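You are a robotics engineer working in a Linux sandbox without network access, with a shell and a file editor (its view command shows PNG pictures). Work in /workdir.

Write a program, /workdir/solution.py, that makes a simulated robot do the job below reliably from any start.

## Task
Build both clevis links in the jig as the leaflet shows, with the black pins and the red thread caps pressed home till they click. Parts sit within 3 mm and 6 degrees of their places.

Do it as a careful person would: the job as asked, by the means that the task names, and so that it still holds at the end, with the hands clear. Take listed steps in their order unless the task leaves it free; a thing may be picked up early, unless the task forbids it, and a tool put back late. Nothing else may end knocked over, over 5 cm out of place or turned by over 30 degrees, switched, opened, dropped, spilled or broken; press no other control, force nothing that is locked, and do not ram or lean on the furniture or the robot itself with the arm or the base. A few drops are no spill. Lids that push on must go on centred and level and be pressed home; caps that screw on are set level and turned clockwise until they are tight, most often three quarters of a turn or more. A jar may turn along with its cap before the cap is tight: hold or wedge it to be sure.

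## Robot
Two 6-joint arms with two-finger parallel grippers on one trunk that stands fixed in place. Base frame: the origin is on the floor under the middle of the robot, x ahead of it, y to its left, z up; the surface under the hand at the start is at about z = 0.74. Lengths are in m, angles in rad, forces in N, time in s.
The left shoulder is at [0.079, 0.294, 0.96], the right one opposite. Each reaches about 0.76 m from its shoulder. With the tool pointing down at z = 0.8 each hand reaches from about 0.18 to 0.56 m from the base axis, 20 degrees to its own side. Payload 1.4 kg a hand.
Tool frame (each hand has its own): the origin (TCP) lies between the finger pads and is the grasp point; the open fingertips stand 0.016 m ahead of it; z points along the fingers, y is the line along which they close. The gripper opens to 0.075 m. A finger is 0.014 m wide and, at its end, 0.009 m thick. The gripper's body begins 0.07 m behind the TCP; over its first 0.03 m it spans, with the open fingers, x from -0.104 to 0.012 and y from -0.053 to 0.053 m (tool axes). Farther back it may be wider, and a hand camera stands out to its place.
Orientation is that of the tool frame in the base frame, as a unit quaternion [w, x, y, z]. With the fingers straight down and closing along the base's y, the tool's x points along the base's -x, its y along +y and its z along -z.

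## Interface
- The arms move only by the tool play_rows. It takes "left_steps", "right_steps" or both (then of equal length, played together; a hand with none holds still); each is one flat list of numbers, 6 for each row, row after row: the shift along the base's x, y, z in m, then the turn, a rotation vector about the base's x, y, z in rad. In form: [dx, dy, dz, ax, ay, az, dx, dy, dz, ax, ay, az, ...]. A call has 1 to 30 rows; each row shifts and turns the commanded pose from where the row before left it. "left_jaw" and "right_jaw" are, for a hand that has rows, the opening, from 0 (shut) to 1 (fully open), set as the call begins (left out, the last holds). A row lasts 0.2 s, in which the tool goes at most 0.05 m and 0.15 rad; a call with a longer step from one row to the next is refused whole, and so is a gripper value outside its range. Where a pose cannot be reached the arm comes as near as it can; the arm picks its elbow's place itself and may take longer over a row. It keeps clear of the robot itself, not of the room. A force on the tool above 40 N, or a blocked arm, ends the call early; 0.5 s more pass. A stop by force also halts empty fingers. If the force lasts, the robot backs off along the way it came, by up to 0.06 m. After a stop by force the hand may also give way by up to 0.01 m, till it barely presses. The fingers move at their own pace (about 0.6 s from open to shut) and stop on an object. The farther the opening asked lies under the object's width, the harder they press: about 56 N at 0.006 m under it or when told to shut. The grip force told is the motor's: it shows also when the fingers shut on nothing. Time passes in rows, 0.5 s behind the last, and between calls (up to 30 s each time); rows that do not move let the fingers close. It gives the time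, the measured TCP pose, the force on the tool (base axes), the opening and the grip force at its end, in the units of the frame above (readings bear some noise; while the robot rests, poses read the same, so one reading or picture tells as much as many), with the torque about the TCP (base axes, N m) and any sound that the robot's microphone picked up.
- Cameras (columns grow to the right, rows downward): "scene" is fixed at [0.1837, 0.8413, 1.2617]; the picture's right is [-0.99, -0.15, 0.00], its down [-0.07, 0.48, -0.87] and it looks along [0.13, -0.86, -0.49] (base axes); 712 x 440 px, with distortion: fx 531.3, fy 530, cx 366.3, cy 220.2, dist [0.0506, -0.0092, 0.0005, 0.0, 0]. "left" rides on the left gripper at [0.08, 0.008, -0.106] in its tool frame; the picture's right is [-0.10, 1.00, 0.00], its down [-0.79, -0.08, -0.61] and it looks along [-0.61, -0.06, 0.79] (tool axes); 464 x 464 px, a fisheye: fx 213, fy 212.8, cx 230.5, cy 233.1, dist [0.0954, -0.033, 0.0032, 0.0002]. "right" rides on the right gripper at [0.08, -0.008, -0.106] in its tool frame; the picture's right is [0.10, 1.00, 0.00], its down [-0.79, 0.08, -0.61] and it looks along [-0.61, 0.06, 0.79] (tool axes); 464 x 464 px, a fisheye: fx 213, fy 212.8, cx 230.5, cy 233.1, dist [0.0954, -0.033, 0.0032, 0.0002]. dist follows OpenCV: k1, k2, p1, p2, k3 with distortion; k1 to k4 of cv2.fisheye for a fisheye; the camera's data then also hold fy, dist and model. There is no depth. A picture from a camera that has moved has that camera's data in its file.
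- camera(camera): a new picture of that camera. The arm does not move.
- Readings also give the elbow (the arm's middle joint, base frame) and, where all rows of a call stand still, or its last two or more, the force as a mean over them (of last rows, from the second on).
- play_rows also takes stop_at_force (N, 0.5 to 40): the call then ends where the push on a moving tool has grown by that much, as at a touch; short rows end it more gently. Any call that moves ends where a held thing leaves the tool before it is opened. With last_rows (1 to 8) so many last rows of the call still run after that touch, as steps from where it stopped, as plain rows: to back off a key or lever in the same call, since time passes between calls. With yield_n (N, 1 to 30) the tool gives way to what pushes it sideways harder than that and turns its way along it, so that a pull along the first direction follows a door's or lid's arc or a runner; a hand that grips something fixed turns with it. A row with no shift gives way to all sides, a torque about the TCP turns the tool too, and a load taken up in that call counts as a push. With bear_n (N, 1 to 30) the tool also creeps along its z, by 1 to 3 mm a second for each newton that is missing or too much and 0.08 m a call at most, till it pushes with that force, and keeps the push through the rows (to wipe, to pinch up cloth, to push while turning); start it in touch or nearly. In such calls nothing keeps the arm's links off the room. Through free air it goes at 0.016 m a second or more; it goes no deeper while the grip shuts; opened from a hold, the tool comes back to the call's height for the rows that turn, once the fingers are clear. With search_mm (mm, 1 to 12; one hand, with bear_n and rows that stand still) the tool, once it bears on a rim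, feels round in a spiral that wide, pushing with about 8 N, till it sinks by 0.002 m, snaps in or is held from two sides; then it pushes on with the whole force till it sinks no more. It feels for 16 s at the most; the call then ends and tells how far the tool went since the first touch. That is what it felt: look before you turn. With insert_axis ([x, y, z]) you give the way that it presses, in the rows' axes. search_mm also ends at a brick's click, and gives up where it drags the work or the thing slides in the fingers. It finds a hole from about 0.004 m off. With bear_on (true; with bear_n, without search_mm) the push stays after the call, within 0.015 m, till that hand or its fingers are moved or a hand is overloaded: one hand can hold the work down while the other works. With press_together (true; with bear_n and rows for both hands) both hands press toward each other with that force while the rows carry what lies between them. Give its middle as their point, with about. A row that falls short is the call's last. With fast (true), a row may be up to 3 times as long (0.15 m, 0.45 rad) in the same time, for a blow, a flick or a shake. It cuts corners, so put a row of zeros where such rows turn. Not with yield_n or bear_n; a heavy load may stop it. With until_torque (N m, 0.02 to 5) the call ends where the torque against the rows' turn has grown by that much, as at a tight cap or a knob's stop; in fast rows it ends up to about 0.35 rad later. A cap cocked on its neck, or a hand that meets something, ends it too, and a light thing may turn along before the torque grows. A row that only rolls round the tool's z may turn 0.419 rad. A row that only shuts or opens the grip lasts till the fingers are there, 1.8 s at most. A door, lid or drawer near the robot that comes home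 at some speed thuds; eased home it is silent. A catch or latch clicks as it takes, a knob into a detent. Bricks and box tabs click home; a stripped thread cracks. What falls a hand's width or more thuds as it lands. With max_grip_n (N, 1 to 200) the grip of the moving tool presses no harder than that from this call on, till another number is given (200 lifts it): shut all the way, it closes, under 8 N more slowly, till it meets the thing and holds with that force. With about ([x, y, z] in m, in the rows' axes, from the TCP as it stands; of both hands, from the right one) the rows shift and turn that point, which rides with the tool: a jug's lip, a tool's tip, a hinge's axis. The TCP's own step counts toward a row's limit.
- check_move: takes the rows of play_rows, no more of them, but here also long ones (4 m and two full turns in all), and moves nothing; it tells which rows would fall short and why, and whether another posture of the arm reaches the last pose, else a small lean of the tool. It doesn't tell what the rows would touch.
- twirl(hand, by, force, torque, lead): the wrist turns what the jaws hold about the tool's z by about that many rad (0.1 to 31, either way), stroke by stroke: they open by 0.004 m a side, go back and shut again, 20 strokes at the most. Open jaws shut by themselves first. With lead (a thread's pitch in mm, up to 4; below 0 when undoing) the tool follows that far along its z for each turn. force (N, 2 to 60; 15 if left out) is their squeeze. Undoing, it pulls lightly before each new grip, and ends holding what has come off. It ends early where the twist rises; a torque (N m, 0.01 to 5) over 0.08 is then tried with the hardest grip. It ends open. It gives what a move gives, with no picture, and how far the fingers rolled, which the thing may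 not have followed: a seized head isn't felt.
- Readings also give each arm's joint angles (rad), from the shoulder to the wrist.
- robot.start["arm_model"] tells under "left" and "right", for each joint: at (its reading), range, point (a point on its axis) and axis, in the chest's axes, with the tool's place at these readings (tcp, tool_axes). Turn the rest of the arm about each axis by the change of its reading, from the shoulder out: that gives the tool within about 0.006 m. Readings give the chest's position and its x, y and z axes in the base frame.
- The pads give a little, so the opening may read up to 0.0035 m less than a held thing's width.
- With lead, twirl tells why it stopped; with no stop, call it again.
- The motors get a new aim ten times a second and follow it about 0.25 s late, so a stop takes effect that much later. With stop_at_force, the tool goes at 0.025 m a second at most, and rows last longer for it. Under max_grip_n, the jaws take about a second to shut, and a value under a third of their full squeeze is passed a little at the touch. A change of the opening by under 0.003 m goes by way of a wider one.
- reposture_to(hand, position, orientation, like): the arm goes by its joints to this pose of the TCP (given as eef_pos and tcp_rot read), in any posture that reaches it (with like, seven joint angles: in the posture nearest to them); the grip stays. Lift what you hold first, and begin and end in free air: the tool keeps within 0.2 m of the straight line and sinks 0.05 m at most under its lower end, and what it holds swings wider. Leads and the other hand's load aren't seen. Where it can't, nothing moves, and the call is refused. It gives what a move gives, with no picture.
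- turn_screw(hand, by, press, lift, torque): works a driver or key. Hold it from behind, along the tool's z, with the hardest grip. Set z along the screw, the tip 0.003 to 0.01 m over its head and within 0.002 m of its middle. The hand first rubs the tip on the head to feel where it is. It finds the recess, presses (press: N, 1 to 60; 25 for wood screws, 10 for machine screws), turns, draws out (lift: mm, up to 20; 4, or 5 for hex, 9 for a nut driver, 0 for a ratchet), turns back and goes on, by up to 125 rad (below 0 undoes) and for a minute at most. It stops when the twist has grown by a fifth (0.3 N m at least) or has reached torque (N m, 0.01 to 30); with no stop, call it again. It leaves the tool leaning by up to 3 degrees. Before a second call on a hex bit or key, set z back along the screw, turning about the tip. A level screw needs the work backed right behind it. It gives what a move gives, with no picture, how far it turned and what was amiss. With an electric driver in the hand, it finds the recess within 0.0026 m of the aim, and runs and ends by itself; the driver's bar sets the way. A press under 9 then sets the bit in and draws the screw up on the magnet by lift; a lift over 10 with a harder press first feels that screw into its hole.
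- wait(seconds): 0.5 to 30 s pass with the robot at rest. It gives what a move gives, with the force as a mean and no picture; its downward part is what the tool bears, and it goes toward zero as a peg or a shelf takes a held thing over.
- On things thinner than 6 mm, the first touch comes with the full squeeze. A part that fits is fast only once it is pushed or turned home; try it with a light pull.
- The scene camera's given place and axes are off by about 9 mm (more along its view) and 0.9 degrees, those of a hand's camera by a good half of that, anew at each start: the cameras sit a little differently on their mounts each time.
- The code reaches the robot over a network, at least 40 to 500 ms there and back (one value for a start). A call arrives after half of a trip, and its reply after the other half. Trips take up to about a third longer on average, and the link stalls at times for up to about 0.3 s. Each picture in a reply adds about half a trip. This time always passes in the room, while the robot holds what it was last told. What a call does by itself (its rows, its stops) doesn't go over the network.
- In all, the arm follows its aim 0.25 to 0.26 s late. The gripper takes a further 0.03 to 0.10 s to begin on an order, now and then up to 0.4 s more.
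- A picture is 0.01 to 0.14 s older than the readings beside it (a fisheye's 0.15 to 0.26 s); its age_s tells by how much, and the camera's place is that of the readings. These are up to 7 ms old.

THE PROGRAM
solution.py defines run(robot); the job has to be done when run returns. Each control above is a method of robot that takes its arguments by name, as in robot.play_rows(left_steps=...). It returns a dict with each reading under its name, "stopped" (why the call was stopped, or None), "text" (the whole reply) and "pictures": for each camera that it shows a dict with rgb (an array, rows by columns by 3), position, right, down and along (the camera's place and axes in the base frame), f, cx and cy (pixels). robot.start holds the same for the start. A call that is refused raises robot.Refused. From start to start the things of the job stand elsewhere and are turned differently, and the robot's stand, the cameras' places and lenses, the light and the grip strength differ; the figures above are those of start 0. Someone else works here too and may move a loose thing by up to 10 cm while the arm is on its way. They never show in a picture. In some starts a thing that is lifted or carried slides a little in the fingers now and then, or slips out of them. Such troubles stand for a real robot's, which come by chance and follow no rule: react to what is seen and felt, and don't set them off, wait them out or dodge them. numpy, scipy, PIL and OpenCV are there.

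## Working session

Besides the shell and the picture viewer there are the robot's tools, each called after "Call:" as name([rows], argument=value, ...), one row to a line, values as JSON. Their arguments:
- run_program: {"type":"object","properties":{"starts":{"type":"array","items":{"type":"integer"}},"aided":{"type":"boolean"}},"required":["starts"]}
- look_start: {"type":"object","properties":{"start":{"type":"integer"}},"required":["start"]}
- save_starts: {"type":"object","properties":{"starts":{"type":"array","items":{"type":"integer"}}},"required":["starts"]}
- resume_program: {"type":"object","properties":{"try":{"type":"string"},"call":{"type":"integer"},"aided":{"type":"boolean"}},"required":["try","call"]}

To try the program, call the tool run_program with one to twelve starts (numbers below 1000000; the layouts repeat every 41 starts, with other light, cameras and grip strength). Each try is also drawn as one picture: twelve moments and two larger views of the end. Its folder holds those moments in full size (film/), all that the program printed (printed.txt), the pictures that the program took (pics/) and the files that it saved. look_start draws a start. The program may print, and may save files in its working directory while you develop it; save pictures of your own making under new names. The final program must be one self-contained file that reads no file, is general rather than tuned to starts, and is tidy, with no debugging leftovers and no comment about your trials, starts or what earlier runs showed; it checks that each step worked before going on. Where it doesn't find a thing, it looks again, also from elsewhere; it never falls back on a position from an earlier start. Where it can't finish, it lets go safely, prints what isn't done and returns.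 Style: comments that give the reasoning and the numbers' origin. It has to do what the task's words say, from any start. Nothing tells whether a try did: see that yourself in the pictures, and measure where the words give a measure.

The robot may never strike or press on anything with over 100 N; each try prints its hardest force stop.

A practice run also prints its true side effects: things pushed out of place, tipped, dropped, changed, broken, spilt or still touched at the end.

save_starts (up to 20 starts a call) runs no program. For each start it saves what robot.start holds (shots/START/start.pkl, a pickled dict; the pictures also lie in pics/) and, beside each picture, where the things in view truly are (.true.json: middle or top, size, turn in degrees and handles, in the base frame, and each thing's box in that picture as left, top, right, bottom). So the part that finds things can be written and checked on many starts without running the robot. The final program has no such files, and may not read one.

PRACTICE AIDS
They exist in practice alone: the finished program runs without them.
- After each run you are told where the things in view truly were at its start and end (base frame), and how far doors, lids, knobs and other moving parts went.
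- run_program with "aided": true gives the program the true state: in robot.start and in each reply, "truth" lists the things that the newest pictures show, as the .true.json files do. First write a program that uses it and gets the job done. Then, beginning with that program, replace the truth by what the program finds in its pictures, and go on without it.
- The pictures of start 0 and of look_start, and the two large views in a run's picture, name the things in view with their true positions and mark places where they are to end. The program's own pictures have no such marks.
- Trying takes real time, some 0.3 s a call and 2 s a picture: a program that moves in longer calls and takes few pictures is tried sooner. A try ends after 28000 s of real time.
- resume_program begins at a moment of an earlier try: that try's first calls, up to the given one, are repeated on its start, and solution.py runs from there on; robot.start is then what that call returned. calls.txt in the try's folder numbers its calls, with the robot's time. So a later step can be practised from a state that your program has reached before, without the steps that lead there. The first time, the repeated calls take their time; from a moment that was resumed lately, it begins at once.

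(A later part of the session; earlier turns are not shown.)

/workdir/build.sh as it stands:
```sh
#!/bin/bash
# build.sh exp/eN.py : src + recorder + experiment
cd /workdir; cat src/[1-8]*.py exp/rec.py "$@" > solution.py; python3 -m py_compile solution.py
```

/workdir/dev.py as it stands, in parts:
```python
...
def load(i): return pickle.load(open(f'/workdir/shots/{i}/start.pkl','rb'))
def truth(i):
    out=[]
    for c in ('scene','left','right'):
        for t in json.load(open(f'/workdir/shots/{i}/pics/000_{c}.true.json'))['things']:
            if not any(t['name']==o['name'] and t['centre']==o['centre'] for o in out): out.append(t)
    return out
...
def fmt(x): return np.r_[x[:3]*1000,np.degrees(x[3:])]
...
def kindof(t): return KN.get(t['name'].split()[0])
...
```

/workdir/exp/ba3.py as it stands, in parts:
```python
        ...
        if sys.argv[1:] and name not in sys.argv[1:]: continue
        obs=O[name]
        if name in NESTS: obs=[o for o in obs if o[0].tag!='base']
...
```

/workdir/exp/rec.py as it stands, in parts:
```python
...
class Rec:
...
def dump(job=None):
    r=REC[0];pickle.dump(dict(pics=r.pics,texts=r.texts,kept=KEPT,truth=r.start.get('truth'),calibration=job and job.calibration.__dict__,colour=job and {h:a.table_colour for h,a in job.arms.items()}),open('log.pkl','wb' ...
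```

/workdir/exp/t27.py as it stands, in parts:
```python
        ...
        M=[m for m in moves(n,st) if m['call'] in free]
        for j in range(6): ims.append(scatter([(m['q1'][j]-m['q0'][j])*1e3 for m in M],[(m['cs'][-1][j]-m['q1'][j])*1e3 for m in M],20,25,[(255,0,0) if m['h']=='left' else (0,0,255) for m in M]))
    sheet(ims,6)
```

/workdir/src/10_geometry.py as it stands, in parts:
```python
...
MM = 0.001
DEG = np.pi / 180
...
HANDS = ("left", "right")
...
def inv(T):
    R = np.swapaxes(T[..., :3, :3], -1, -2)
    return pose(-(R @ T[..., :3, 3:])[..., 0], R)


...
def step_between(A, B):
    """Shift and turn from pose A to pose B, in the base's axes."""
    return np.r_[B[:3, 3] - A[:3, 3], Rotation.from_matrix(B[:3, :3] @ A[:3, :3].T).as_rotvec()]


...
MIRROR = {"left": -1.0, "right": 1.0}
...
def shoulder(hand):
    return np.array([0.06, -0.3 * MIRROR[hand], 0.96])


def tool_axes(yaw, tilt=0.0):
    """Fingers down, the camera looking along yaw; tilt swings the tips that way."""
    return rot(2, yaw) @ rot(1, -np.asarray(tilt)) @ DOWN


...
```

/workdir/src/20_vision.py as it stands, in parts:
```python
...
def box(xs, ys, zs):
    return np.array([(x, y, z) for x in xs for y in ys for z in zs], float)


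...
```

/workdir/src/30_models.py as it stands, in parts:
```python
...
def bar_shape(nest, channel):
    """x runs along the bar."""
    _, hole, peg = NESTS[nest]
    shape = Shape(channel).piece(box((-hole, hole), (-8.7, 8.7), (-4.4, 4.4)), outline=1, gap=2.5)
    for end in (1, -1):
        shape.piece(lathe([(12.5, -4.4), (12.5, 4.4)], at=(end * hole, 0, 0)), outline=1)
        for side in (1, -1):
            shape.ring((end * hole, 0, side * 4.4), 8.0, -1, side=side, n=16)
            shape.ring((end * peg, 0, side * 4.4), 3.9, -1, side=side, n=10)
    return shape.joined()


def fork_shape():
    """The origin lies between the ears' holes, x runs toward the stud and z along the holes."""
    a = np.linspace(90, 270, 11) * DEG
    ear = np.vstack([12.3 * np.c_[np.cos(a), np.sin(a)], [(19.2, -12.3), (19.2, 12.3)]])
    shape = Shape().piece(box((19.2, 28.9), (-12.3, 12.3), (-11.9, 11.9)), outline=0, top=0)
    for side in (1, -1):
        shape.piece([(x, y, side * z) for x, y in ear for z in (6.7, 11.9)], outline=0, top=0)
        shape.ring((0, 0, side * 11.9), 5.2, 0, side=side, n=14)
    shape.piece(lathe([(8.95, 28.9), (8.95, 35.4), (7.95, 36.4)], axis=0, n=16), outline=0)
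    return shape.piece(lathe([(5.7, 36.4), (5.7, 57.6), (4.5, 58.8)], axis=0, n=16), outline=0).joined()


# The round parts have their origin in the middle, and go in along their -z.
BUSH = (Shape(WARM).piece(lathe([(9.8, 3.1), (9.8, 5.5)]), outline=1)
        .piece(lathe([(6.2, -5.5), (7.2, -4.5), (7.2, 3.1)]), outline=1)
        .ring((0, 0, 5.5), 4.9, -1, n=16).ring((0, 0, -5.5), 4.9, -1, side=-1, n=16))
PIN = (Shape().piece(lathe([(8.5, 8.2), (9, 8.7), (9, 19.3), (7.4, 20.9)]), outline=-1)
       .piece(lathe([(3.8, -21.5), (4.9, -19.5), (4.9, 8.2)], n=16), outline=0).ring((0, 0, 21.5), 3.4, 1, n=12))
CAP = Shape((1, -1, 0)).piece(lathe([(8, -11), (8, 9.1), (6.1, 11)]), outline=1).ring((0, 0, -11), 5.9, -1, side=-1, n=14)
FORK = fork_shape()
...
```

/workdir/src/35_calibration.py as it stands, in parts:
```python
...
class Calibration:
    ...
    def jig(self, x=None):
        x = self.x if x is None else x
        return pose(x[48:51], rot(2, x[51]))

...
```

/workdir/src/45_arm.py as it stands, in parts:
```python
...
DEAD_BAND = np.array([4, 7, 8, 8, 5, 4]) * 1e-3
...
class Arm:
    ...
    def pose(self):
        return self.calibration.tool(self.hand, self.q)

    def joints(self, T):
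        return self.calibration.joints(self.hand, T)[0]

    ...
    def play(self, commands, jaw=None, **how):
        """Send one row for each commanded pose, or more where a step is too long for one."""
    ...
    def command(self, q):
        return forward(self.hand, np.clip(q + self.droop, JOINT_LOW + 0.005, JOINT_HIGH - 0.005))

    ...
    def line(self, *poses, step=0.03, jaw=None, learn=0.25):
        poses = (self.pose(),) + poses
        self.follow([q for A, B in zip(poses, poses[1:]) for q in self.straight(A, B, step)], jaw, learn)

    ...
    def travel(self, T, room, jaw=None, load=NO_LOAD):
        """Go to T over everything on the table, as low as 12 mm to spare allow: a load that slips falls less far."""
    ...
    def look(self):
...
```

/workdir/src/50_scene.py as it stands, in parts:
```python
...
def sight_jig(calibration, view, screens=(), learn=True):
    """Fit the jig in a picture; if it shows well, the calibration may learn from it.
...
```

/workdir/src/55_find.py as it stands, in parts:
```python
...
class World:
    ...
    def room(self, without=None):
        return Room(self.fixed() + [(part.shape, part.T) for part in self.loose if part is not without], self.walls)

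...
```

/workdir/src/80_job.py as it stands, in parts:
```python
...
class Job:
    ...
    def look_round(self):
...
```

```bash
cd /workdir; sed -i 's/        obs=O\[name\]/        obs=[o for o in O[name] if len(Outline(o[0],fn(p),o[1],o[4]).P)>20]/' exp/ba3.py; export OMP_NUM_THREADS=1; time python3 exp/ba3.py
```

```text
fork [22, 19, 9]
{'w': 12.2, 'h': 11.89, 's': 6.86, 'xb': 28.55, 'xs': 18.71, 'rc': 8.88, 'xc': 35.09, 'rs': 5.74, 'xe': 57.55, 'rh': 5.04} bias 0.03 med 0.4 50
    held [-0.07 -0.03  0.3 ] [0.27 0.42 0.54]
    base [ 0.09  0.1  -0.08] [0.48 0.41 0.57]
    seated [0.3  0.02 0.22] [0.21 0.32 0.3 ]
bush [24, 0, 16]
{'rf': 9.99, 't': 1.14, 'rb': 7.41, 'lo': 3.98, 'ri': 5.14} bias -0.1 med 0.26 40
    held [0.4  0.02 0.25] [0.29 0.29 0.2 ]
    seated [ 0.12 -0.    0.09] [0.2  0.3  0.22]
pin [12, 0, 7]
{'r': 8.7, 'z0': 8.16, 'z1': 21.15, 'c': 1.45, 'rs': 4.89, 'lo': 20.74, 'rd': 3.61, 'rt': 3.96} bias -0.07 med 0.2 19
    held [-0.29 -0.1  -0.24] [0.32 0.5  0.24]
    seated [-0.11 -0.1  -0.03] [0.25 0.35 0.15]
cap [6, 0, 4]
{'r': 8.23, 'l': 10.84, 'c': 1.39} bias 0.01 med 0.14 10
    held [-0.11 -0.2  -0.1 ] [0.14 0.16 0.13]
    seated [-0.4  -0.14 -0.19] [0.22 0.2  0.13]
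blue [5, 0, 5]
{'w': 8.74, 'h': 4.16, 'r': 12.53, 'ri': 8.31, 'peg': 16.0, 'rp': 3.98, 'e': 60.05} bias -0.19 med 0.28 10
    held [-0.14 -0.08 -0.26] [0.21 0.24 0.31]
    seated [-0.25 -0.14 -0.02] [0.39 0.28 0.4 ]
green [5, 0, 5]
{'w': 8.78, 'h': 4.4, 'r': 12.7, 'ri': 8.28, 'peg': 8.92, 'rp': 3.8, 'e': 47.76} bias -0.1 med 0.24 10
    held [-0.05  0.06 -0.21] [0.24 0.13 0.29]
    seated [-0.46  0.36 -0.13] [0.25 0.23 0.25]
real	0m43.053s
user	0m36.032s
sys	0m6.998s
```

View /workdir/v/a.png

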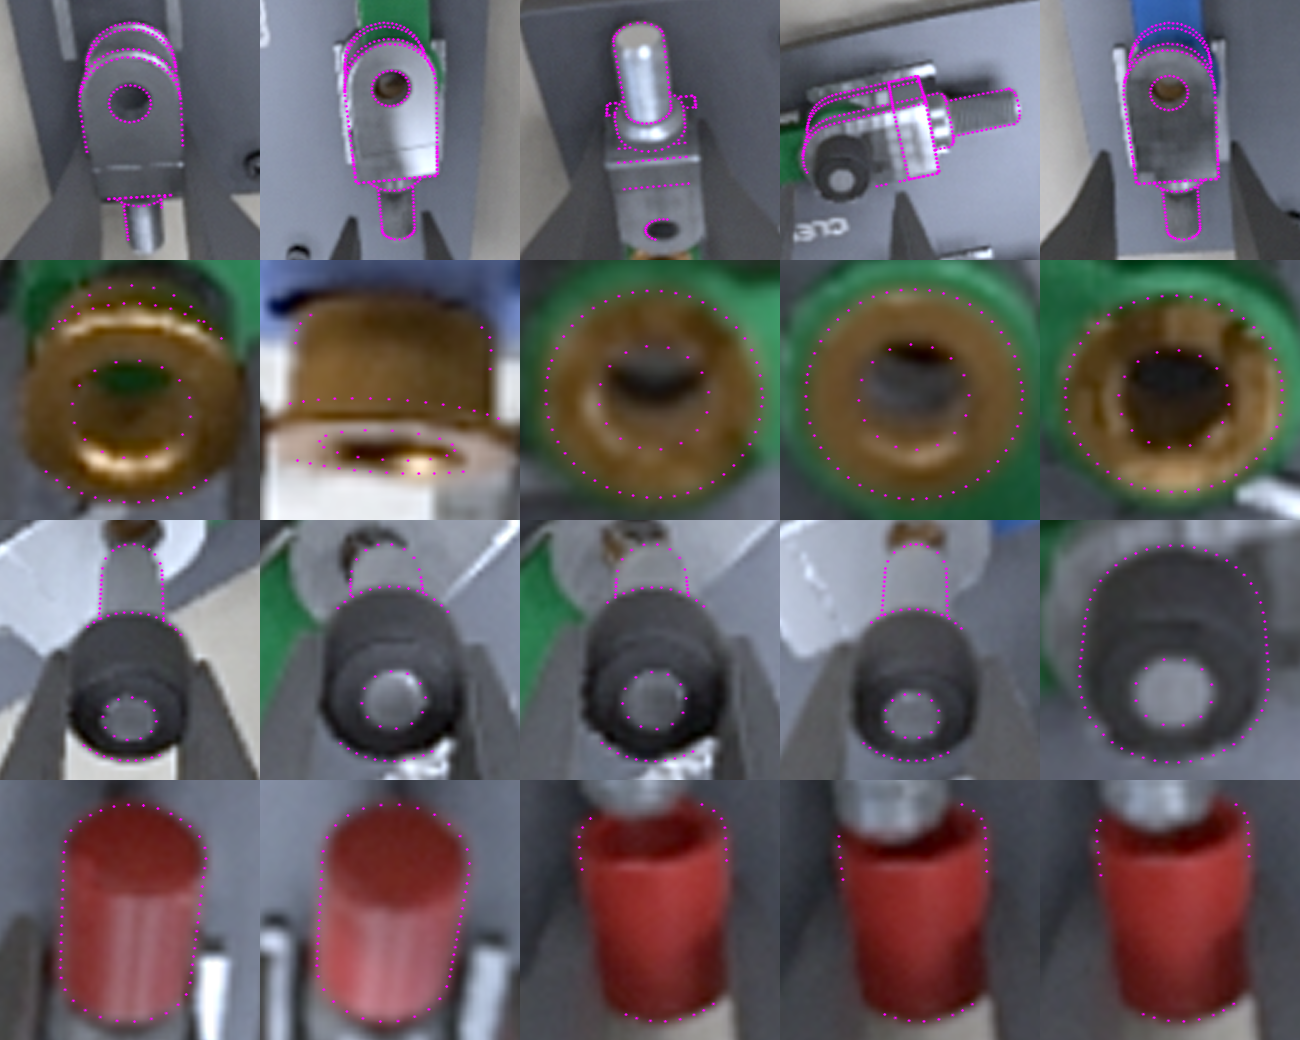

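```bash
cd /workdir
python3 - <<'E'
import re
p='/workdir/src/30_models.py';s=open(p).read()
s=s.replace("box((-hole, hole), (-8.7, 8.7), (-4.4, 4.4))","box((-hole, hole), (-8.75, 8.75), (-4.3, 4.3))").replace("[(12.5, -4.4), (12.5, 4.4)]","[(12.6, -4.3), (12.6, 4.3)]").replace("side * 4.4), 8.0,","side * 4.3), 8.3,").replace("side * 4.4), 3.9","side * 4.3), 3.9")
s=s.replace("12.3 * np.c_[np.cos(a), np.sin(a)], [(19.2, -12.3), (19.2, 12.3)]","12.25 * np.c_[np.cos(a), np.sin(a)], [(18.8, -12.25), (18.8, 12.25)]").replace("box((19.2, 28.9), (-12.3, 12.3), (-11.9, 11.9))","box((18.8, 28.55), (-12.25, 12.25), (-11.9, 11.9))").replace("(6.7, 11.9)","(6.8, 11.9)").replace("11.9), 5.2, 0","11.9), 5.05, 0")
s=s.replace("[(8.95, 28.9), (8.95, 35.4), (7.95, 36.4)]","[(8.9, 28.55), (8.9, 34.1), (7.9, 35.1)]").replace("[(5.7, 36.4), (5.7, 57.6), (4.5, 58.8)]","[(5.75, 35.1), (5.75, 56.35), (4.55, 57.55)]")
s=s.replace("[(9.8, 3.1), (9.8, 5.5)]","[(10, 4.1), (10, 5.5)]").replace("[(6.2, -5.5), (7.2, -4.5), (7.2, 3.1)]","[(6.4, -4.4), (7.4, -3.4), (7.4, 4.1)]").replace("5.5), 4.9, -1","5.5), 5.15, -1")
s=s.replace("[(8.5, 8.2), (9, 8.7), (9, 19.3), (7.4, 20.9)]","[(8.2, 8.2), (8.7, 8.7), (8.7, 19.7), (7.25, 21.15)]").replace("[(3.8, -21.5), (4.9, -19.5), (4.9, 8.2)]","[(3.95, -20.8), (4.9, -18.8), (4.9, 8.2)]").replace("21.5), 3.4, 1","21.5), 3.6, 1")
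s=s.replace("[(8, -11), (8, 9.1), (6.1, 11)]","[(8.23, -10.85), (8.23, 9.45), (6.85, 10.85)]").replace("(0, 0, -11), 5.9","(0, 0, -10.85), 5.9")
open(p,'w').write(s)
E
cat > exp/e11.py <<'E'
def run(robot):
    robot=Rec(robot);job=Job(robot);job.look_round();arm=job.arms[job.active];C=job.calibration;rng=np.random.default_rng(int(C.x[48]*1e5));out=[]
    for yaw,tilt in((0,0),(70*MIRROR[arm.hand]*-1*rng.choice([1,-1]),25)):
      T0=pose(C.jig()[:3,3]+(0.02,0,.045),tool_axes(yaw*DEG,tilt*DEG));arm.travel(T0,job.room(),0.02);sight_jig(C,arm.look())
      for name,amps,hold in(('A',None,0),('B',np.linspace(2.2,.7,10),1),('C',np.linspace(1.6,.5,8),2),('D',np.linspace(3.5,.8,16),1)):
        for i in range(7):
            T=pose(rng.normal(size=3)*.002)@T0;q=arm.joints(T);d0=arm.droop.copy();q0=arm.q
            if amps is None: arm.line(T,step=.006,learn=0)
            else:
                sg=np.array([1,1,-1,1,1,1.]);cm=[arm.command(q+sg*(-1)**k*a*DEAD_BAND) for k,a in enumerate(amps) for _ in range(hold)]+[arm.command(q)]*2
                arm.play(cm)
            v=arm.look();f=sight_jig(C,v,learn=False)
            true=C.jig()@inv(f.T)@v.tool
            out.append(dict(name=name,tilt=tilt,q=q,q0=q0,got=arm.q,droop=d0,T=T,read=arm.pose(),true=true,match=f.match))
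    pickle.dump(out,open('out.pkl','wb'));dump(job)
E
./build.sh exp/e11.py
```

```text
(no output)
```

Call:
run_program(starts=[3,7,8])

```text
start 3: the program ran to its end; ended at 279 s after 146 calls; force stops 0; side effects: none; picture: runs/015_start3/film.png
truly, at the start (base frame, m): blue link bar middle [0.537, 0.057, 0.745], turned -58.0 degrees; bronze bush middle [0.439, -0.2, 0.745], turned 27.0 degrees; steel clevis fork middle [0.332, 0.321, 0.752], turned 69.0 degrees; bronze bush middle [0.646, -0.042, 0.745], turned 75.0 degrees; steel clevis fork middle [0.402, 0.312, 0.752], turned 109.0 degrees; green link bar middle [0.636, 0.068, 0.745], turned -90.0 degrees; bronze bush middle [0.435, -0.15, 0.745], turned -61.0 degrees; steel clevis fork middle [0.464, 0.301, 0.752], turned 105.0 degrees; bronze bush middle [0.349, -0.205, 0.745], turned -5.0 degrees; steel clevis fork middle [0.592, 0.235, 0.752], turned 89.0 degrees; black lock pin middle [0.555, -0.065, 0.761], turned -19.0 degrees; red thread cap middle [0.5, -0.13, 0.754], turned -91.0 degrees; black lock pin middle [0.757, -0.221, 0.761], turned 70.0 degrees; red thread cap middle [0.499, -0.17, 0.754], turned -91.0 degrees; black lock pin middle [0.427, -0.3, 0.761], turned 176.0 degrees; red thread cap middle [0.498, -0.21, 0.754], turned -91.0 degrees
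truly, at the end (base frame, m): blue link bar middle [0.537, 0.057, 0.745], turned -58.0 degrees; bronze bush middle [0.439, -0.2, 0.745], turned 27.0 degrees; steel clevis fork middle [0.332, 0.321, 0.752], turned 69.0 degrees; bronze bush middle [0.646, -0.042, 0.745], turned 75.0 degrees; steel clevis fork middle [0.402, 0.312, 0.752], turned 109.0 degrees; green link bar middle [0.636, 0.068, 0.745], turned -90.0 degrees; bronze bush middle [0.435, -0.15, 0.745], turned -61.0 degrees; steel clevis fork middle [0.464, 0.301, 0.752], turned 105.0 degrees; bronze bush middle [0.349, -0.205, 0.745], turned -5.0 degrees; steel clevis fork middle [0.592, 0.235, 0.752], turned 89.0 degrees; black lock pin middle [0.555, -0.065, 0.761], turned -19.0 degrees; red thread cap middle [0.5, -0.13, 0.754], turned -91.0 degrees; black lock pin middle [0.757, -0.221, 0.761], turned 70.0 degrees; red thread cap middle [0.499, -0.17, 0.754], turned -91.0 degrees; black lock pin middle [0.427, -0.3, 0.761], turned 176.0 degrees; red thread cap middle [0.498, -0.21, 0.754], turned -91.0 degrees

start 7: the program ran to its end; ended at 275 s after 146 calls; force stops 0; side effects: none; picture: runs/015_start7/film.png
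truly, at the start (base frame, m): blue link bar middle [0.5, -0.053, 0.745], turned -87.0 degrees; bronze bush middle [0.373, -0.239, 0.745], turned -162.0 degrees; steel clevis fork middle [0.251, 0.204, 0.752], turned 99.0 degrees; bronze bush middle [0.484, -0.391, 0.745], turned -144.0 degrees; steel clevis fork middle [0.487, 0.121, 0.752], turned 76.0 degrees; green link bar middle [0.555, 0.222, 0.745], turned -93.0 degrees; bronze bush middle [0.548, 0.083, 0.745], turned 111.0 degrees; steel clevis fork middle [0.311, 0.278, 0.752], turned 79.0 degrees; bronze bush middle [0.53, -0.36, 0.745], turned 52.0 degrees; steel clevis fork middle [0.42, 0.311, 0.752], turned 55.0 degrees; black lock pin middle [0.321, -0.37, 0.761], turned -62.0 degrees; red thread cap middle [0.487, -0.18, 0.754], turned -90.0 degrees; black lock pin middle [0.301, -0.186, 0.761], turned -24.0 degrees; red thread cap middle [0.487, -0.22, 0.754], turned -90.0 degrees; black lock pin middle [0.563, 0.002, 0.761], turned 105.0 degrees; red thread cap middle [0.487, -0.26, 0.754], turned -90.0 degrees
truly, at the end (base frame, m): blue link bar middle [0.5, -0.053, 0.745], turned -87.0 degrees; bronze bush middle [0.373, -0.239, 0.745], turned -162.0 degrees; steel clevis fork middle [0.251, 0.204, 0.752], turned 99.0 degrees; bronze bush middle [0.484, -0.391, 0.745], turned -144.0 degrees; steel clevis fork middle [0.487, 0.121, 0.752], turned 76.0 degrees; green link bar middle [0.555, 0.222, 0.745], turned -93.0 degrees; bronze bush middle [0.548, 0.083, 0.745], turned 111.0 degrees; steel clevis fork middle [0.311, 0.278, 0.752], turned 79.0 degrees; bronze bush middle [0.53, -0.36, 0.745], turned 52.0 degrees; steel clevis fork middle [0.42, 0.311, 0.752], turned 55.0 degrees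; black lock pin middle [0.321, -0.37, 0.761], turned -62.0 degrees; red thread cap middle [0.487, -0.18, 0.754], turned -90.0 degrees; black lock pin middle [0.301, -0.186, 0.761], turned -24.0 degrees; red thread cap middle [0.487, -0.22, 0.754], turned -90.0 degrees; black lock pin middle [0.563, 0.002, 0.761], turned 105.0 degrees; red thread cap middle [0.487, -0.26, 0.754], turned -90.0 degrees

start 8: the program ran to its end; ended at 290 s after 146 calls; force stops 0; side effects: none; picture: runs/015_start8/film.png
truly, at the start (base frame, m): blue link bar middle [0.252, -0.092, 0.745], turned -43.0 degrees; bronze bush middle [0.484, -0.011, 0.745], turned -100.0 degrees; steel clevis fork middle [0.265, 0.357, 0.752], turned 101.0 degrees; bronze bush middle [0.379, -0.13, 0.745], turned -15.0 degrees; steel clevis fork middle [0.442, 0.225, 0.752], turned 62.0 degrees; green link bar middle [0.475, 0.36, 0.745], turned -84.0 degrees; bronze bush middle [0.563, 0.072, 0.745], turned 45.0 degrees; steel clevis fork middle [0.363, 0.317, 0.752], turned 102.0 degrees; bronze bush middle [0.463, -0.306, 0.745], turned -145.0 degrees; steel clevis fork middle [0.365, 0.41, 0.752], turned 94.0 degrees; black lock pin middle [0.544, -0.252, 0.761], turned 46.0 degrees; red thread cap middle [0.457, -0.068, 0.754], turned -92.0 degrees; black lock pin middle [0.498, 0.051, 0.761], turned 49.0 degrees; red thread cap middle [0.455, -0.108, 0.754], turned -92.0 degrees; black lock pin middle [0.37, -0.31, 0.761], turned 141.0 degrees; red thread cap middle [0.453, -0.148, 0.754], turned -92.0 degrees
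truly, at the end (base frame, m): blue link bar middle [0.252, -0.092, 0.745], turned -43.0 degrees; bronze bush middle [0.484, -0.011, 0.745], turned -100.0 degrees; steel clevis fork middle [0.265, 0.357, 0.752], turned 101.0 degrees; bronze bush middle [0.379, -0.13, 0.745], turned -15.0 degrees; steel clevis fork middle [0.442, 0.225, 0.752], turned 62.0 degrees; green link bar middle [0.475, 0.36, 0.745], turned -84.0 degrees; bronze bush middle [0.563, 0.072, 0.745], turned 45.0 degrees; steel clevis fork middle [0.363, 0.317, 0.752], turned 102.0 degrees; bronze bush middle [0.463, -0.306, 0.745], turned -145.0 degrees; steel clevis fork middle [0.365, 0.41, 0.752], turned 94.0 degrees; black lock pin middle [0.544, -0.252, 0.761], turned 46.0 degrees; red thread cap middle [0.457, -0.068, 0.754], turned -92.0 degrees; black lock pin middle [0.498, 0.051, 0.761], turned 49.0 degrees; red thread cap middle [0.455, -0.108, 0.754], turned -92.0 degrees; black lock pin middle [0.37, -0.31, 0.761], turned 141.0 degrees; red thread cap middle [0.453, -0.148, 0.754], turned -92.0 degrees
```

```bash
cd /workdir; cat > exp/t28.py <<'E'
exec(open('/workdir/dev.py').read())
n=int(sys.argv[1]);A={}
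for d in sorted(glob.glob(f'/workdir/runs/{n:03d}_start*')):
    O=pickle.load(open(d+'/out.pkl','rb'))
    for tilt in sorted({o['tilt'] for o in O}):
        for name in sorted({o['name'] for o in O}):
            S=[o for o in O if o['tilt']==tilt and o['name']==name][1:]
            e=np.array([o['got']-o['q'] for o in S])*1e3;r=np.array([step_between(o['T'],o['read'])[:3] for o in S])/MM;t=np.array([step_between(o['T'],o['true'])[:3] for o in S])/MM
            A.setdefault(name,[]).append((e.var(0,ddof=1),r.var(0,ddof=1),t.var(0,ddof=1),(t-r).var(0,ddof=1),e.mean(0)))
for k,v in A.items(): print(k,*[np.sqrt(np.mean([x[i] for x in v],0)) for i in range(4)]);print('    ',[np.sqrt(x[2].sum()).round(2).item() for x in v])
E
python3 exp/t28.py 15
```

```text
A [1.26 2.72 5.46 3.95 1.61 2.46] [1.1  0.84 1.19] [1.31 1.04 1.28] [0.59 0.69 0.19]
     [2.45, 2.1, 2.68, 1.77, 1.58, 1.84]
B [0.89 1.76 3.93 3.48 1.43 2.48] [0.5  0.35 0.73] [0.49 0.45 0.72] [0.2  0.23 0.13]
     [1.12, 0.78, 0.99, 1.44, 0.48, 0.75]
C [1.18 1.76 3.67 3.43 2.47 3.32] [0.55 0.37 0.73] [0.51 0.44 0.73] [0.25 0.29 0.13]
     [1.04, 1.16, 1.07, 1.16, 0.74, 0.69]
D [1.09 2.28 3.39 2.97 1.64 2.8 ] [0.61 0.43 0.68] [0.54 0.43 0.65] [0.25 0.2  0.14]
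     [1.15, 0.82, 1.06, 1.04, 0.7, 0.85]
```

```bash
cd /workdir; cat > /tmp/a.py <<'E'
exec(open('/workdir/dev.py').read())
for st in (3,7):
  O=pickle.load(open(f'/workdir/runs/015_start{st}/out.pkl','rb'))
  for o in O[7:14]+O[21:28]: print(o['name'],((o['q']-o['q0'])*1e3).round(0),((o['got']-o['q'])*1e3).round(1),fmt(step_between(o['T'],o['read'])).round(2),fmt(step_between(o['read'],o['true']))[3:].round(2))
L=pickle.load(open('/workdir/runs/015_start3/log.pkl','rb'));print(L['pics'][-1]['read'])
E
python3 /tmp/a.py | cut -c1-600
```

```text
B [  6.  16. -36.  19.  -1.   9.] [-1.  -7.8  7.1 -1.5  3.4 -1.9] [-0.    1.26  1.7   0.09 -0.21 -0.05] [ 0.12  0.04 -0.07]
B [-10.  11.   9. -18.  -3.  -9.] [-0.  -1.8  4.9 -2.3  1.1 -0.9] [-0.49  0.58 -0.34  0.08  0.   -0.05] [ 0.14  0.11 -0.07]
B [  6. -12.   7.   4.  -1.   7.] [ 0.  -1.  -5.9  7.2  3.9 -0.9] [ 0.62  0.41  1.77  0.2  -0.1  -0.05] [-0.02 -0.02 -0.04]
B [ -2. -13.  20.  -7.  -4.  -1.] [-0.2  0.8 -1.2  1.1  1.2 -5.1] [ 0.15  0.46 -0.05  0.08 -0.   -0.28] [0.1  0.02 0.02]
B [  3.  26. -57.  30.  -1.   8.] [ 0.2 -2.9 -4.2  3.7  1.7 -0.7] [ 0.8  -0.26  2.16 -0.02 -0.21 -0.05] [ 0.01  0.06 -0.02]
B [ -1.  -8.  45. -33.  -2.   0.] [ 1.3 -4.  -0.4  3.6  2.3 -1.6] [-0.21 -0.01  1.8   0.09 -0.1  -0.17] [ 0.06 -0.07  0.06]
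B [  4.   5. -14.   9.  -2.   6.] [-0.5 -5.   4.9 -4.4  0.1 -1.4] [ 0.33  0.12  0.93 -0.13 -0.21 -0.05] [ 0.12  0.02 -0.09]
D [  4. -25.  40. -14.  -2.   9.] [ 1.2 -7.7 12.2 -6.7  3.4  0.3] [-0.93  0.64  0.4   0.1  -0.21 -0.05] [0.02 0.12 0.02]
D [ -7.  39. -51.  14.  -3.  -6.] [ 0.2 -4.2  3.1 -4.   2.8 -2.7] [ 0.69  0.1   0.92 -0.01 -0.32 -0.17] [ 0.04  0.03 -0.09]
D [ -4. -13.  -4.  22.  -3.  -1.] [  1.4 -10.6   9.3  -8.9   6.1   2.4] [ 0.78 -0.16  2.05 -0.   -0.65  0.06] [ 0.02  0.06 -0.05]
D [-1. 24. -5. -9. -6. -2.] [-1.1 -3.9  5.6 -3.6  0.6 -4. ] [ 0.06  0.81  0.34 -0.03 -0.1  -0.17] [ 0.08 -0.04 -0.13]
D [  4.   5. -24.  20.  -1.   7.] [ 0.4 -7.3 10.4 -3.7  2.3 -0.5] [-0.94  0.85  0.74  0.09 -0.1  -0.05] [ 0.04 -0.01 -0.06]
D [ -2. -16.  29. -12.  -2.  -1.] [-0.2 -1.2  2.5 -3.8  3.4 -3.1] [ 0.58  0.53 -0.23  0.09 -0.22 -0.17] [ 0.08  0.05 -0.03]
D [-2.  3. -4.  3. -3.  1.] [ 0.6 -5.8  3.6 -3.1  2.8 -2.4] [ 0.47  0.03  1.5  -0.02 -0.33 -0.17] [ 0.06  0.04 -0.07]
B [ 7. -6. 14. -8.  0.  6.] [-1.2  0.4 -9.4  7.3  0.7  0.9] [ 1.33 -0.33  1.97 -0.03 -0.1   0.12] [0.11 0.05 0.03]
B [-5. -8. 14. -4. -1. -7.] [-0.7 -1.9  2.3 -1.7 -1.7 -0.7] [ 0.04  0.04  0.33 -0.12 -0.    0.  ] [ 0.16  0.01 -0.03]
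B [  7.   4.   8. -10.   2.   7.] [-1.3  2.8 -8.3  5.4 -0.5 -1.3] [ 1.06 -0.2   0.73 -0.03  0.01  0.  ] [ 0.16  0.01 -0.02]
B [ -5.  16. -15.  -1.   0.  -5.] [-0.4  0.1  2.3 -1.  -1.3 -0.3] [-0.42  0.3  -0.52 -0.    0.11  0.  ] [ 0.16  0.04 -0.14]
B [10. -6. -0.  5.  1. 10.] [-1.4 -0.1  1.4 -0.1  0.9  0.7] [ 0.24  0.76 -0.28  0.08  0.02  0.12] [ 0.1   0.03 -0.04]
B [ -8.  14. -26.  11.  -1. -10.] [-2.2 -0.  -5.3  5.4 -0.  -0.1] [ 0.97  0.44  1.3  -0.    0.    0.12] [ 0.16 -0.01 -0.04]
B [  5.  -2.  12. -11.   0.   3.] [-1.7 -2.   3.7 -1.7 -0.2  0.4] [ 0.16  0.77  0.04 -0.01  0.01  0.12] [ 0.17  0.09 -0.07]
D [ 3. -6. 13. -4.  0.  3.] [-1.9 -0.   4.9 -2.  -2.4 -1.9] [-0.49  1.08 -1.    0.    0.21 -0.  ] [ 0.17 -0.01 -0.01]
D [  4.  25. -35.   7.   2.   4.] [-0.9 -2.2  4.7 -4.2  1.   1.2] [ 0.27  0.45 -0.22 -0.02 -0.11  0.12] [ 0.19  0.04 -0.11]
D [-4. -3. -8. 12. -1. -6.] [-0.8  3.7 -6.1  2.4  0.1 -0.8] [ 0.85 -0.19 -0.22  0.   -0.01  0.  ] [ 0.16  0.   -0.06]
D [ 2. -7. 13. -5. -0.  2.] [-1.3  1.3 -4.9  2.3 -1.6  0.7] [ 0.85 -0.32  0.58 -0.12  0.    0.12] [ 0.16  0.03 -0.13]
D [ -1. -10.   4.   7.   2.  -3.] [-0.9 -3.6 -1.  -1.1 -0.5 -2.8] [ 1.08 -0.38  1.69 -0.23 -0.23 -0.11] [ 0.19  0.07 -0.07]
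D [ 2. 11.  2. -7.  0.  4.] [ 0.3  1.7 -0.3 -0.3  1.7 -1.6] [ 0.01  0.25 -0.73  0.11 -0.01 -0.11] [ 0.14  0.07 -0.03]
D [  7.   6. -14.   7.  -2.   9.] [-2.1  0.9  0.6 -1.4 -0.3 -2.1] [ 0.65  0.71 -0.52 -0.01  0.01  0.  ] [ 0.14 -0.02 -0.06]
{'stopped': None, 'time': 278.6, 'left_eef_pos': [0.4145, 0.0477, 0.7981], 'left_tcp_rot': [0.181, 0.551, 0.806, -0.116], 'left_force': [0.4, -0.9, 0.4], 'left_moment': [0.01, -0.02, 0.0], 'left_gripper_width': 0.0203, 'left_grasp_force': 0.1, 'left_joint angles': [0.583, 0.614, 0.0, 1.782, 0.377, 1.337, -0.572], 'left_elbow': [0.2053, 0.2068, 1.1787], 'right_eef_pos': [0.2908, -0.3325, 1.0827], 'right_tcp_rot': [0.224, 0.042, 0.974, -0.012], 'right_force': [0.3, -0.2, 0.5], 'right_moment': [0.04, 0.01, -0.04], 'right_gripper_width': 0.0207, 'right_grasp_force': 0.1, 'right_joint angles': [-0.
```

```bash
cd /workdir; python3 - <<'E'
s=open('/workdir/exp/e11.py').read()
s=s.replace("(('A',None,0),('B',np.linspace(2.2,.7,10),1),('C',np.linspace(1.6,.5,8),2),('D',np.linspace(3.5,.8,16),1))","(('E',[3,3,-3,-3,-1.5],1),('F',[-3,-3,-1.5],1),('G',[-5,-5,-3,-1.5],1),('H',[3,-3,3,-3],1),('I',[-3,-3],1),('J',[-4,-4,-3,-2,-1.5,-1,-.5],1))").replace("sg*(-1)**k*a","sg*a").replace("sg=np.array([1,1,-1,1,1,1.])","sg=np.array([1,1,1,-1,1,1.])").replace("range(7)","range(6)")
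open('/workdir/exp/e12.py','w').write(s)
E
./build.sh exp/e12.py
```

```text
(no output)
```

Call:
run_program(starts=[3,8], aided=true)

```text
start 3: the program ran to its end; ended at 238 s after 178 calls; force stops 0; side effects: none; picture: runs/016_start3/film.png
truly, at the start (base frame, m): blue link bar middle [0.537, 0.057, 0.745], turned -58.0 degrees; bronze bush middle [0.439, -0.2, 0.745], turned 27.0 degrees; steel clevis fork middle [0.332, 0.321, 0.752], turned 69.0 degrees; bronze bush middle [0.646, -0.042, 0.745], turned 75.0 degrees; steel clevis fork middle [0.402, 0.312, 0.752], turned 109.0 degrees; green link bar middle [0.636, 0.068, 0.745], turned -90.0 degrees; bronze bush middle [0.435, -0.15, 0.745], turned -61.0 degrees; steel clevis fork middle [0.464, 0.301, 0.752], turned 105.0 degrees; bronze bush middle [0.349, -0.205, 0.745], turned -5.0 degrees; steel clevis fork middle [0.592, 0.235, 0.752], turned 89.0 degrees; black lock pin middle [0.555, -0.065, 0.761], turned -19.0 degrees; red thread cap middle [0.5, -0.13, 0.754], turned -91.0 degrees; black lock pin middle [0.757, -0.221, 0.761], turned 70.0 degrees; red thread cap middle [0.499, -0.17, 0.754], turned -91.0 degrees; black lock pin middle [0.427, -0.3, 0.761], turned 176.0 degrees; red thread cap middle [0.498, -0.21, 0.754], turned -91.0 degrees
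truly, at the end (base frame, m): blue link bar middle [0.537, 0.057, 0.745], turned -58.0 degrees; bronze bush middle [0.439, -0.2, 0.745], turned 27.0 degrees; steel clevis fork middle [0.332, 0.321, 0.752], turned 69.0 degrees; bronze bush middle [0.646, -0.042, 0.745], turned 75.0 degrees; steel clevis fork middle [0.402, 0.312, 0.752], turned 109.0 degrees; green link bar middle [0.636, 0.068, 0.745], turned -90.0 degrees; bronze bush middle [0.435, -0.15, 0.745], turned -61.0 degrees; steel clevis fork middle [0.464, 0.301, 0.752], turned 105.0 degrees; bronze bush middle [0.349, -0.205, 0.745], turned -5.0 degrees; steel clevis fork middle [0.592, 0.235, 0.752], turned 89.0 degrees; black lock pin middle [0.555, -0.065, 0.761], turned -19.0 degrees; red thread cap middle [0.5, -0.13, 0.754], turned -91.0 degrees; black lock pin middle [0.757, -0.221, 0.761], turned 70.0 degrees; red thread cap middle [0.499, -0.17, 0.754], turned -91.0 degrees; black lock pin middle [0.427, -0.3, 0.761], turned 176.0 degrees; red thread cap middle [0.498, -0.21, 0.754], turned -91.0 degrees

start 8: the program ran to its end; ended at 253 s after 178 calls; force stops 0; side effects: none; picture: runs/016_start8/film.png
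truly, at the start (base frame, m): blue link bar middle [0.252, -0.092, 0.745], turned -43.0 degrees; bronze bush middle [0.484, -0.011, 0.745], turned -100.0 degrees; steel clevis fork middle [0.265, 0.357, 0.752], turned 101.0 degrees; bronze bush middle [0.379, -0.13, 0.745], turned -15.0 degrees; steel clevis fork middle [0.442, 0.225, 0.752], turned 62.0 degrees; green link bar middle [0.475, 0.36, 0.745], turned -84.0 degrees; bronze bush middle [0.563, 0.072, 0.745], turned 45.0 degrees; steel clevis fork middle [0.363, 0.317, 0.752], turned 102.0 degrees; bronze bush middle [0.463, -0.306, 0.745], turned -145.0 degrees; steel clevis fork middle [0.365, 0.41, 0.752], turned 94.0 degrees; black lock pin middle [0.544, -0.252, 0.761], turned 46.0 degrees; red thread cap middle [0.457, -0.068, 0.754], turned -92.0 degrees; black lock pin middle [0.498, 0.051, 0.761], turned 49.0 degrees; red thread cap middle [0.455, -0.108, 0.754], turned -92.0 degrees; black lock pin middle [0.37, -0.31, 0.761], turned 141.0 degrees; red thread cap middle [0.453, -0.148, 0.754], turned -92.0 degrees
truly, at the end (base frame, m): blue link bar middle [0.252, -0.092, 0.745], turned -43.0 degrees; bronze bush middle [0.484, -0.011, 0.745], turned -100.0 degrees; steel clevis fork middle [0.265, 0.357, 0.752], turned 101.0 degrees; bronze bush middle [0.379, -0.13, 0.745], turned -15.0 degrees; steel clevis fork middle [0.442, 0.225, 0.752], turned 62.0 degrees; green link bar middle [0.475, 0.36, 0.745], turned -84.0 degrees; bronze bush middle [0.563, 0.072, 0.745], turned 45.0 degrees; steel clevis fork middle [0.363, 0.317, 0.752], turned 102.0 degrees; bronze bush middle [0.463, -0.306, 0.745], turned -145.0 degrees; steel clevis fork middle [0.365, 0.41, 0.752], turned 94.0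 degrees; black lock pin middle [0.544, -0.252, 0.761], turned 46.0 degrees; red thread cap middle [0.457, -0.068, 0.754], turned -92.0 degrees; black lock pin middle [0.498, 0.051, 0.761], turned 49.0 degrees; red thread cap middle [0.455, -0.108, 0.754], turned -92.0 degrees; black lock pin middle [0.37, -0.31, 0.761], turned 141.0 degrees; red thread cap middle [0.453, -0.148, 0.754], turned -92.0 degrees
```

```bash
cd /workdir; python3 exp/t28.py 16
```

```text
E [1.3  3.62 5.32 3.53 1.75 2.02] [0.61 0.64 0.59] [0.62 0.64 0.65] [0.13 0.16 0.16]
     [1.05, 1.43, 0.8, 1.04]
F [1.65 3.09 3.75 4.08 1.74 2.49] [0.71 0.5  0.89] [0.66 0.56 0.84] [0.13 0.15 0.14]
     [1.7, 1.11, 1.06, 0.76]
G [1.44 3.01 4.   3.52 2.34 2.87] [0.41 0.59 0.71] [0.46 0.62 0.66] [0.13 0.1  0.09]
     [1.01, 0.9, 1.18, 0.95]
H [2.21 2.97 4.78 4.46 2.01 3.53] [0.77 0.87 1.02] [0.81 0.85 1.05] [0.3  0.3  0.19]
     [1.82, 1.5, 1.54, 1.41]
I [1.88 3.57 5.81 4.66 1.98 2.17] [0.66 0.67 0.76] [0.67 0.68 0.76] [0.17 0.24 0.18]
     [1.39, 1.3, 1.0, 1.18]
J [1.24 2.66 3.9  3.77 2.17 2.72] [0.74 0.49 0.67] [0.7  0.5  0.64] [0.14 0.14 0.1 ]
     [1.11, 0.94, 1.32, 0.88]
```

```bash
cd /workdir
cat > /tmp/a.py <<'E'
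exec(open('/workdir/dev.py').read())
near=[];far=[];odd=[]
for i in range(41):
    for t in truth(i):
        k=kindof(t)
        if not k: continue
        c=np.array(t['centre']);d=min(np.linalg.norm(c[:2]-shoulder(h)[:2]) for h in HANDS)
        s=f"{i}:{k}({c[0]:.3f},{c[1]:.2f}" + (f",{t['yaw']:.0f})" if k in('fork','blue','green') else ')')
        if c[0]<(.235 if k in('fork','blue','green') else .205): near.append(s)
        if d>.635: far.append(s+'%.2f'%d)
        if k=='pin' and t['tilt']>5 or k=='bush' and t['tilt']>5 or k=='fork' and abs(c[2]-.752)>.001 or k=='cap' and abs(c[2]-.754)>.001: odd.append(s+f"z{c[2]}t{t['tilt']}")
print('NEAR',*near);print('FAR',*far);print('ODD',*odd)
print('caps',[ (i,[t['centre'][:2]+[t['yaw']] for t in truth(i) if kindof(t)=='cap'][1]) for i in range(41) if len([t for t in truth(i) if kindof(t)=='cap'])>1])
E
python3 /tmp/a.py
```

```text
NEAR 0:fork(0.191,0.32,68) 0:bush(0.187,-0.11) 11:bush(0.186,-0.12) 11:fork(0.213,0.29,90) 12:bush(0.192,-0.12) 14:bush(0.194,-0.17) 14:fork(0.183,0.33,120) 18:fork(0.207,0.36,108) 18:bush(0.203,-0.12) 25:fork(0.179,0.32,71) 26:fork(0.225,0.32,132) 27:fork(0.196,0.31,100) 27:bush(0.188,-0.09) 32:fork(0.231,0.26,103) 34:fork(0.210,0.27,100) 36:fork(0.231,0.31,77) 38:fork(0.180,0.29,101) 38:pin(0.187,-0.33)
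FAR 3:bush(0.646,-0.04)0.64 3:pin(0.757,-0.22)0.70 4:bush(0.731,-0.31)0.67 5:pin(0.747,-0.29)0.69 10:green(0.666,0.04,-88)0.66 10:bush(0.742,-0.16)0.70 19:pin(0.671,-0.04)0.67 20:green(0.634,0.01,91)0.64 20:pin(0.648,-0.04)0.64
ODD 0:pin(0.591,-0.05)z0.748t82 12:pin(0.509,-0.35)z0.75t93 16:pin(0.504,-0.24)z0.754t82 20:pin(0.648,-0.04)z0.754t87
caps [(0, [0.425, -0.118, -86.0]), (1, [0.49, -0.268, -83.0]), (2, [0.487, -0.12, -90.0]), (3, [0.499, -0.17, -91.0]), (4, [0.512, -0.164, -80.0]), (5, [0.54, -0.207, -92.0]), (6, [0.537, -0.12, -90.0]), (7, [0.487, -0.22, -90.0]), (8, [0.455, -0.108, -92.0]), (9, [0.487, -0.12, -90.0]), (10, [0.501, -0.173, -84.0]), (11, [0.377, -0.134, -77.0]), (12, [0.413, -0.263, -90.0]), (13, [0.487, -0.178, -92.0]), (14, [0.387, -0.17, -90.0]), (15, [0.457, -0.226, -93.0]), (16, [0.506, -0.174, -95.0]), (17, [0.537, -0.17, -90.0]), (18, [0.415, -0.145, -98.0]), (19, [0.539, -0.273, -113.0]), (20, [0.547, -0.148, -97.0]), (21, [0.437, -0.07, -90.0]), (22, [0.487, -0.17, -90.0]), (23, [0.484, -0.083, -93.0]), (24, [0.454, -0.31, -55.0]), (25, [0.381, -0.131, -99.0]), (26, [0.345, -0.256, -109.0]), (27, [0.384, -0.136, -92.0]), (28, [0.501, -0.077, -88.0]), (29, [0.468, -0.089, -91.0]), (30, [0.534, -0.04, -95.0]), (31, [0.537, -0.22, -90.0]), (32, [0.409, -0.144, -98.0]), (33, [0.531, -0.198, -79.0]), (34, [0.437, -0.22, -90.0]), (35, [0.437, -0.07, -90.0]), (36, [0.437, -0.17, -90.0]), (37, [0.485, -0.267, -94.0]), (38, [0.395, -0.165, -93.0]), (39, [0.463, -0.188, -98.0]), (40, [0.531, -0.231, -89.0])]
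```

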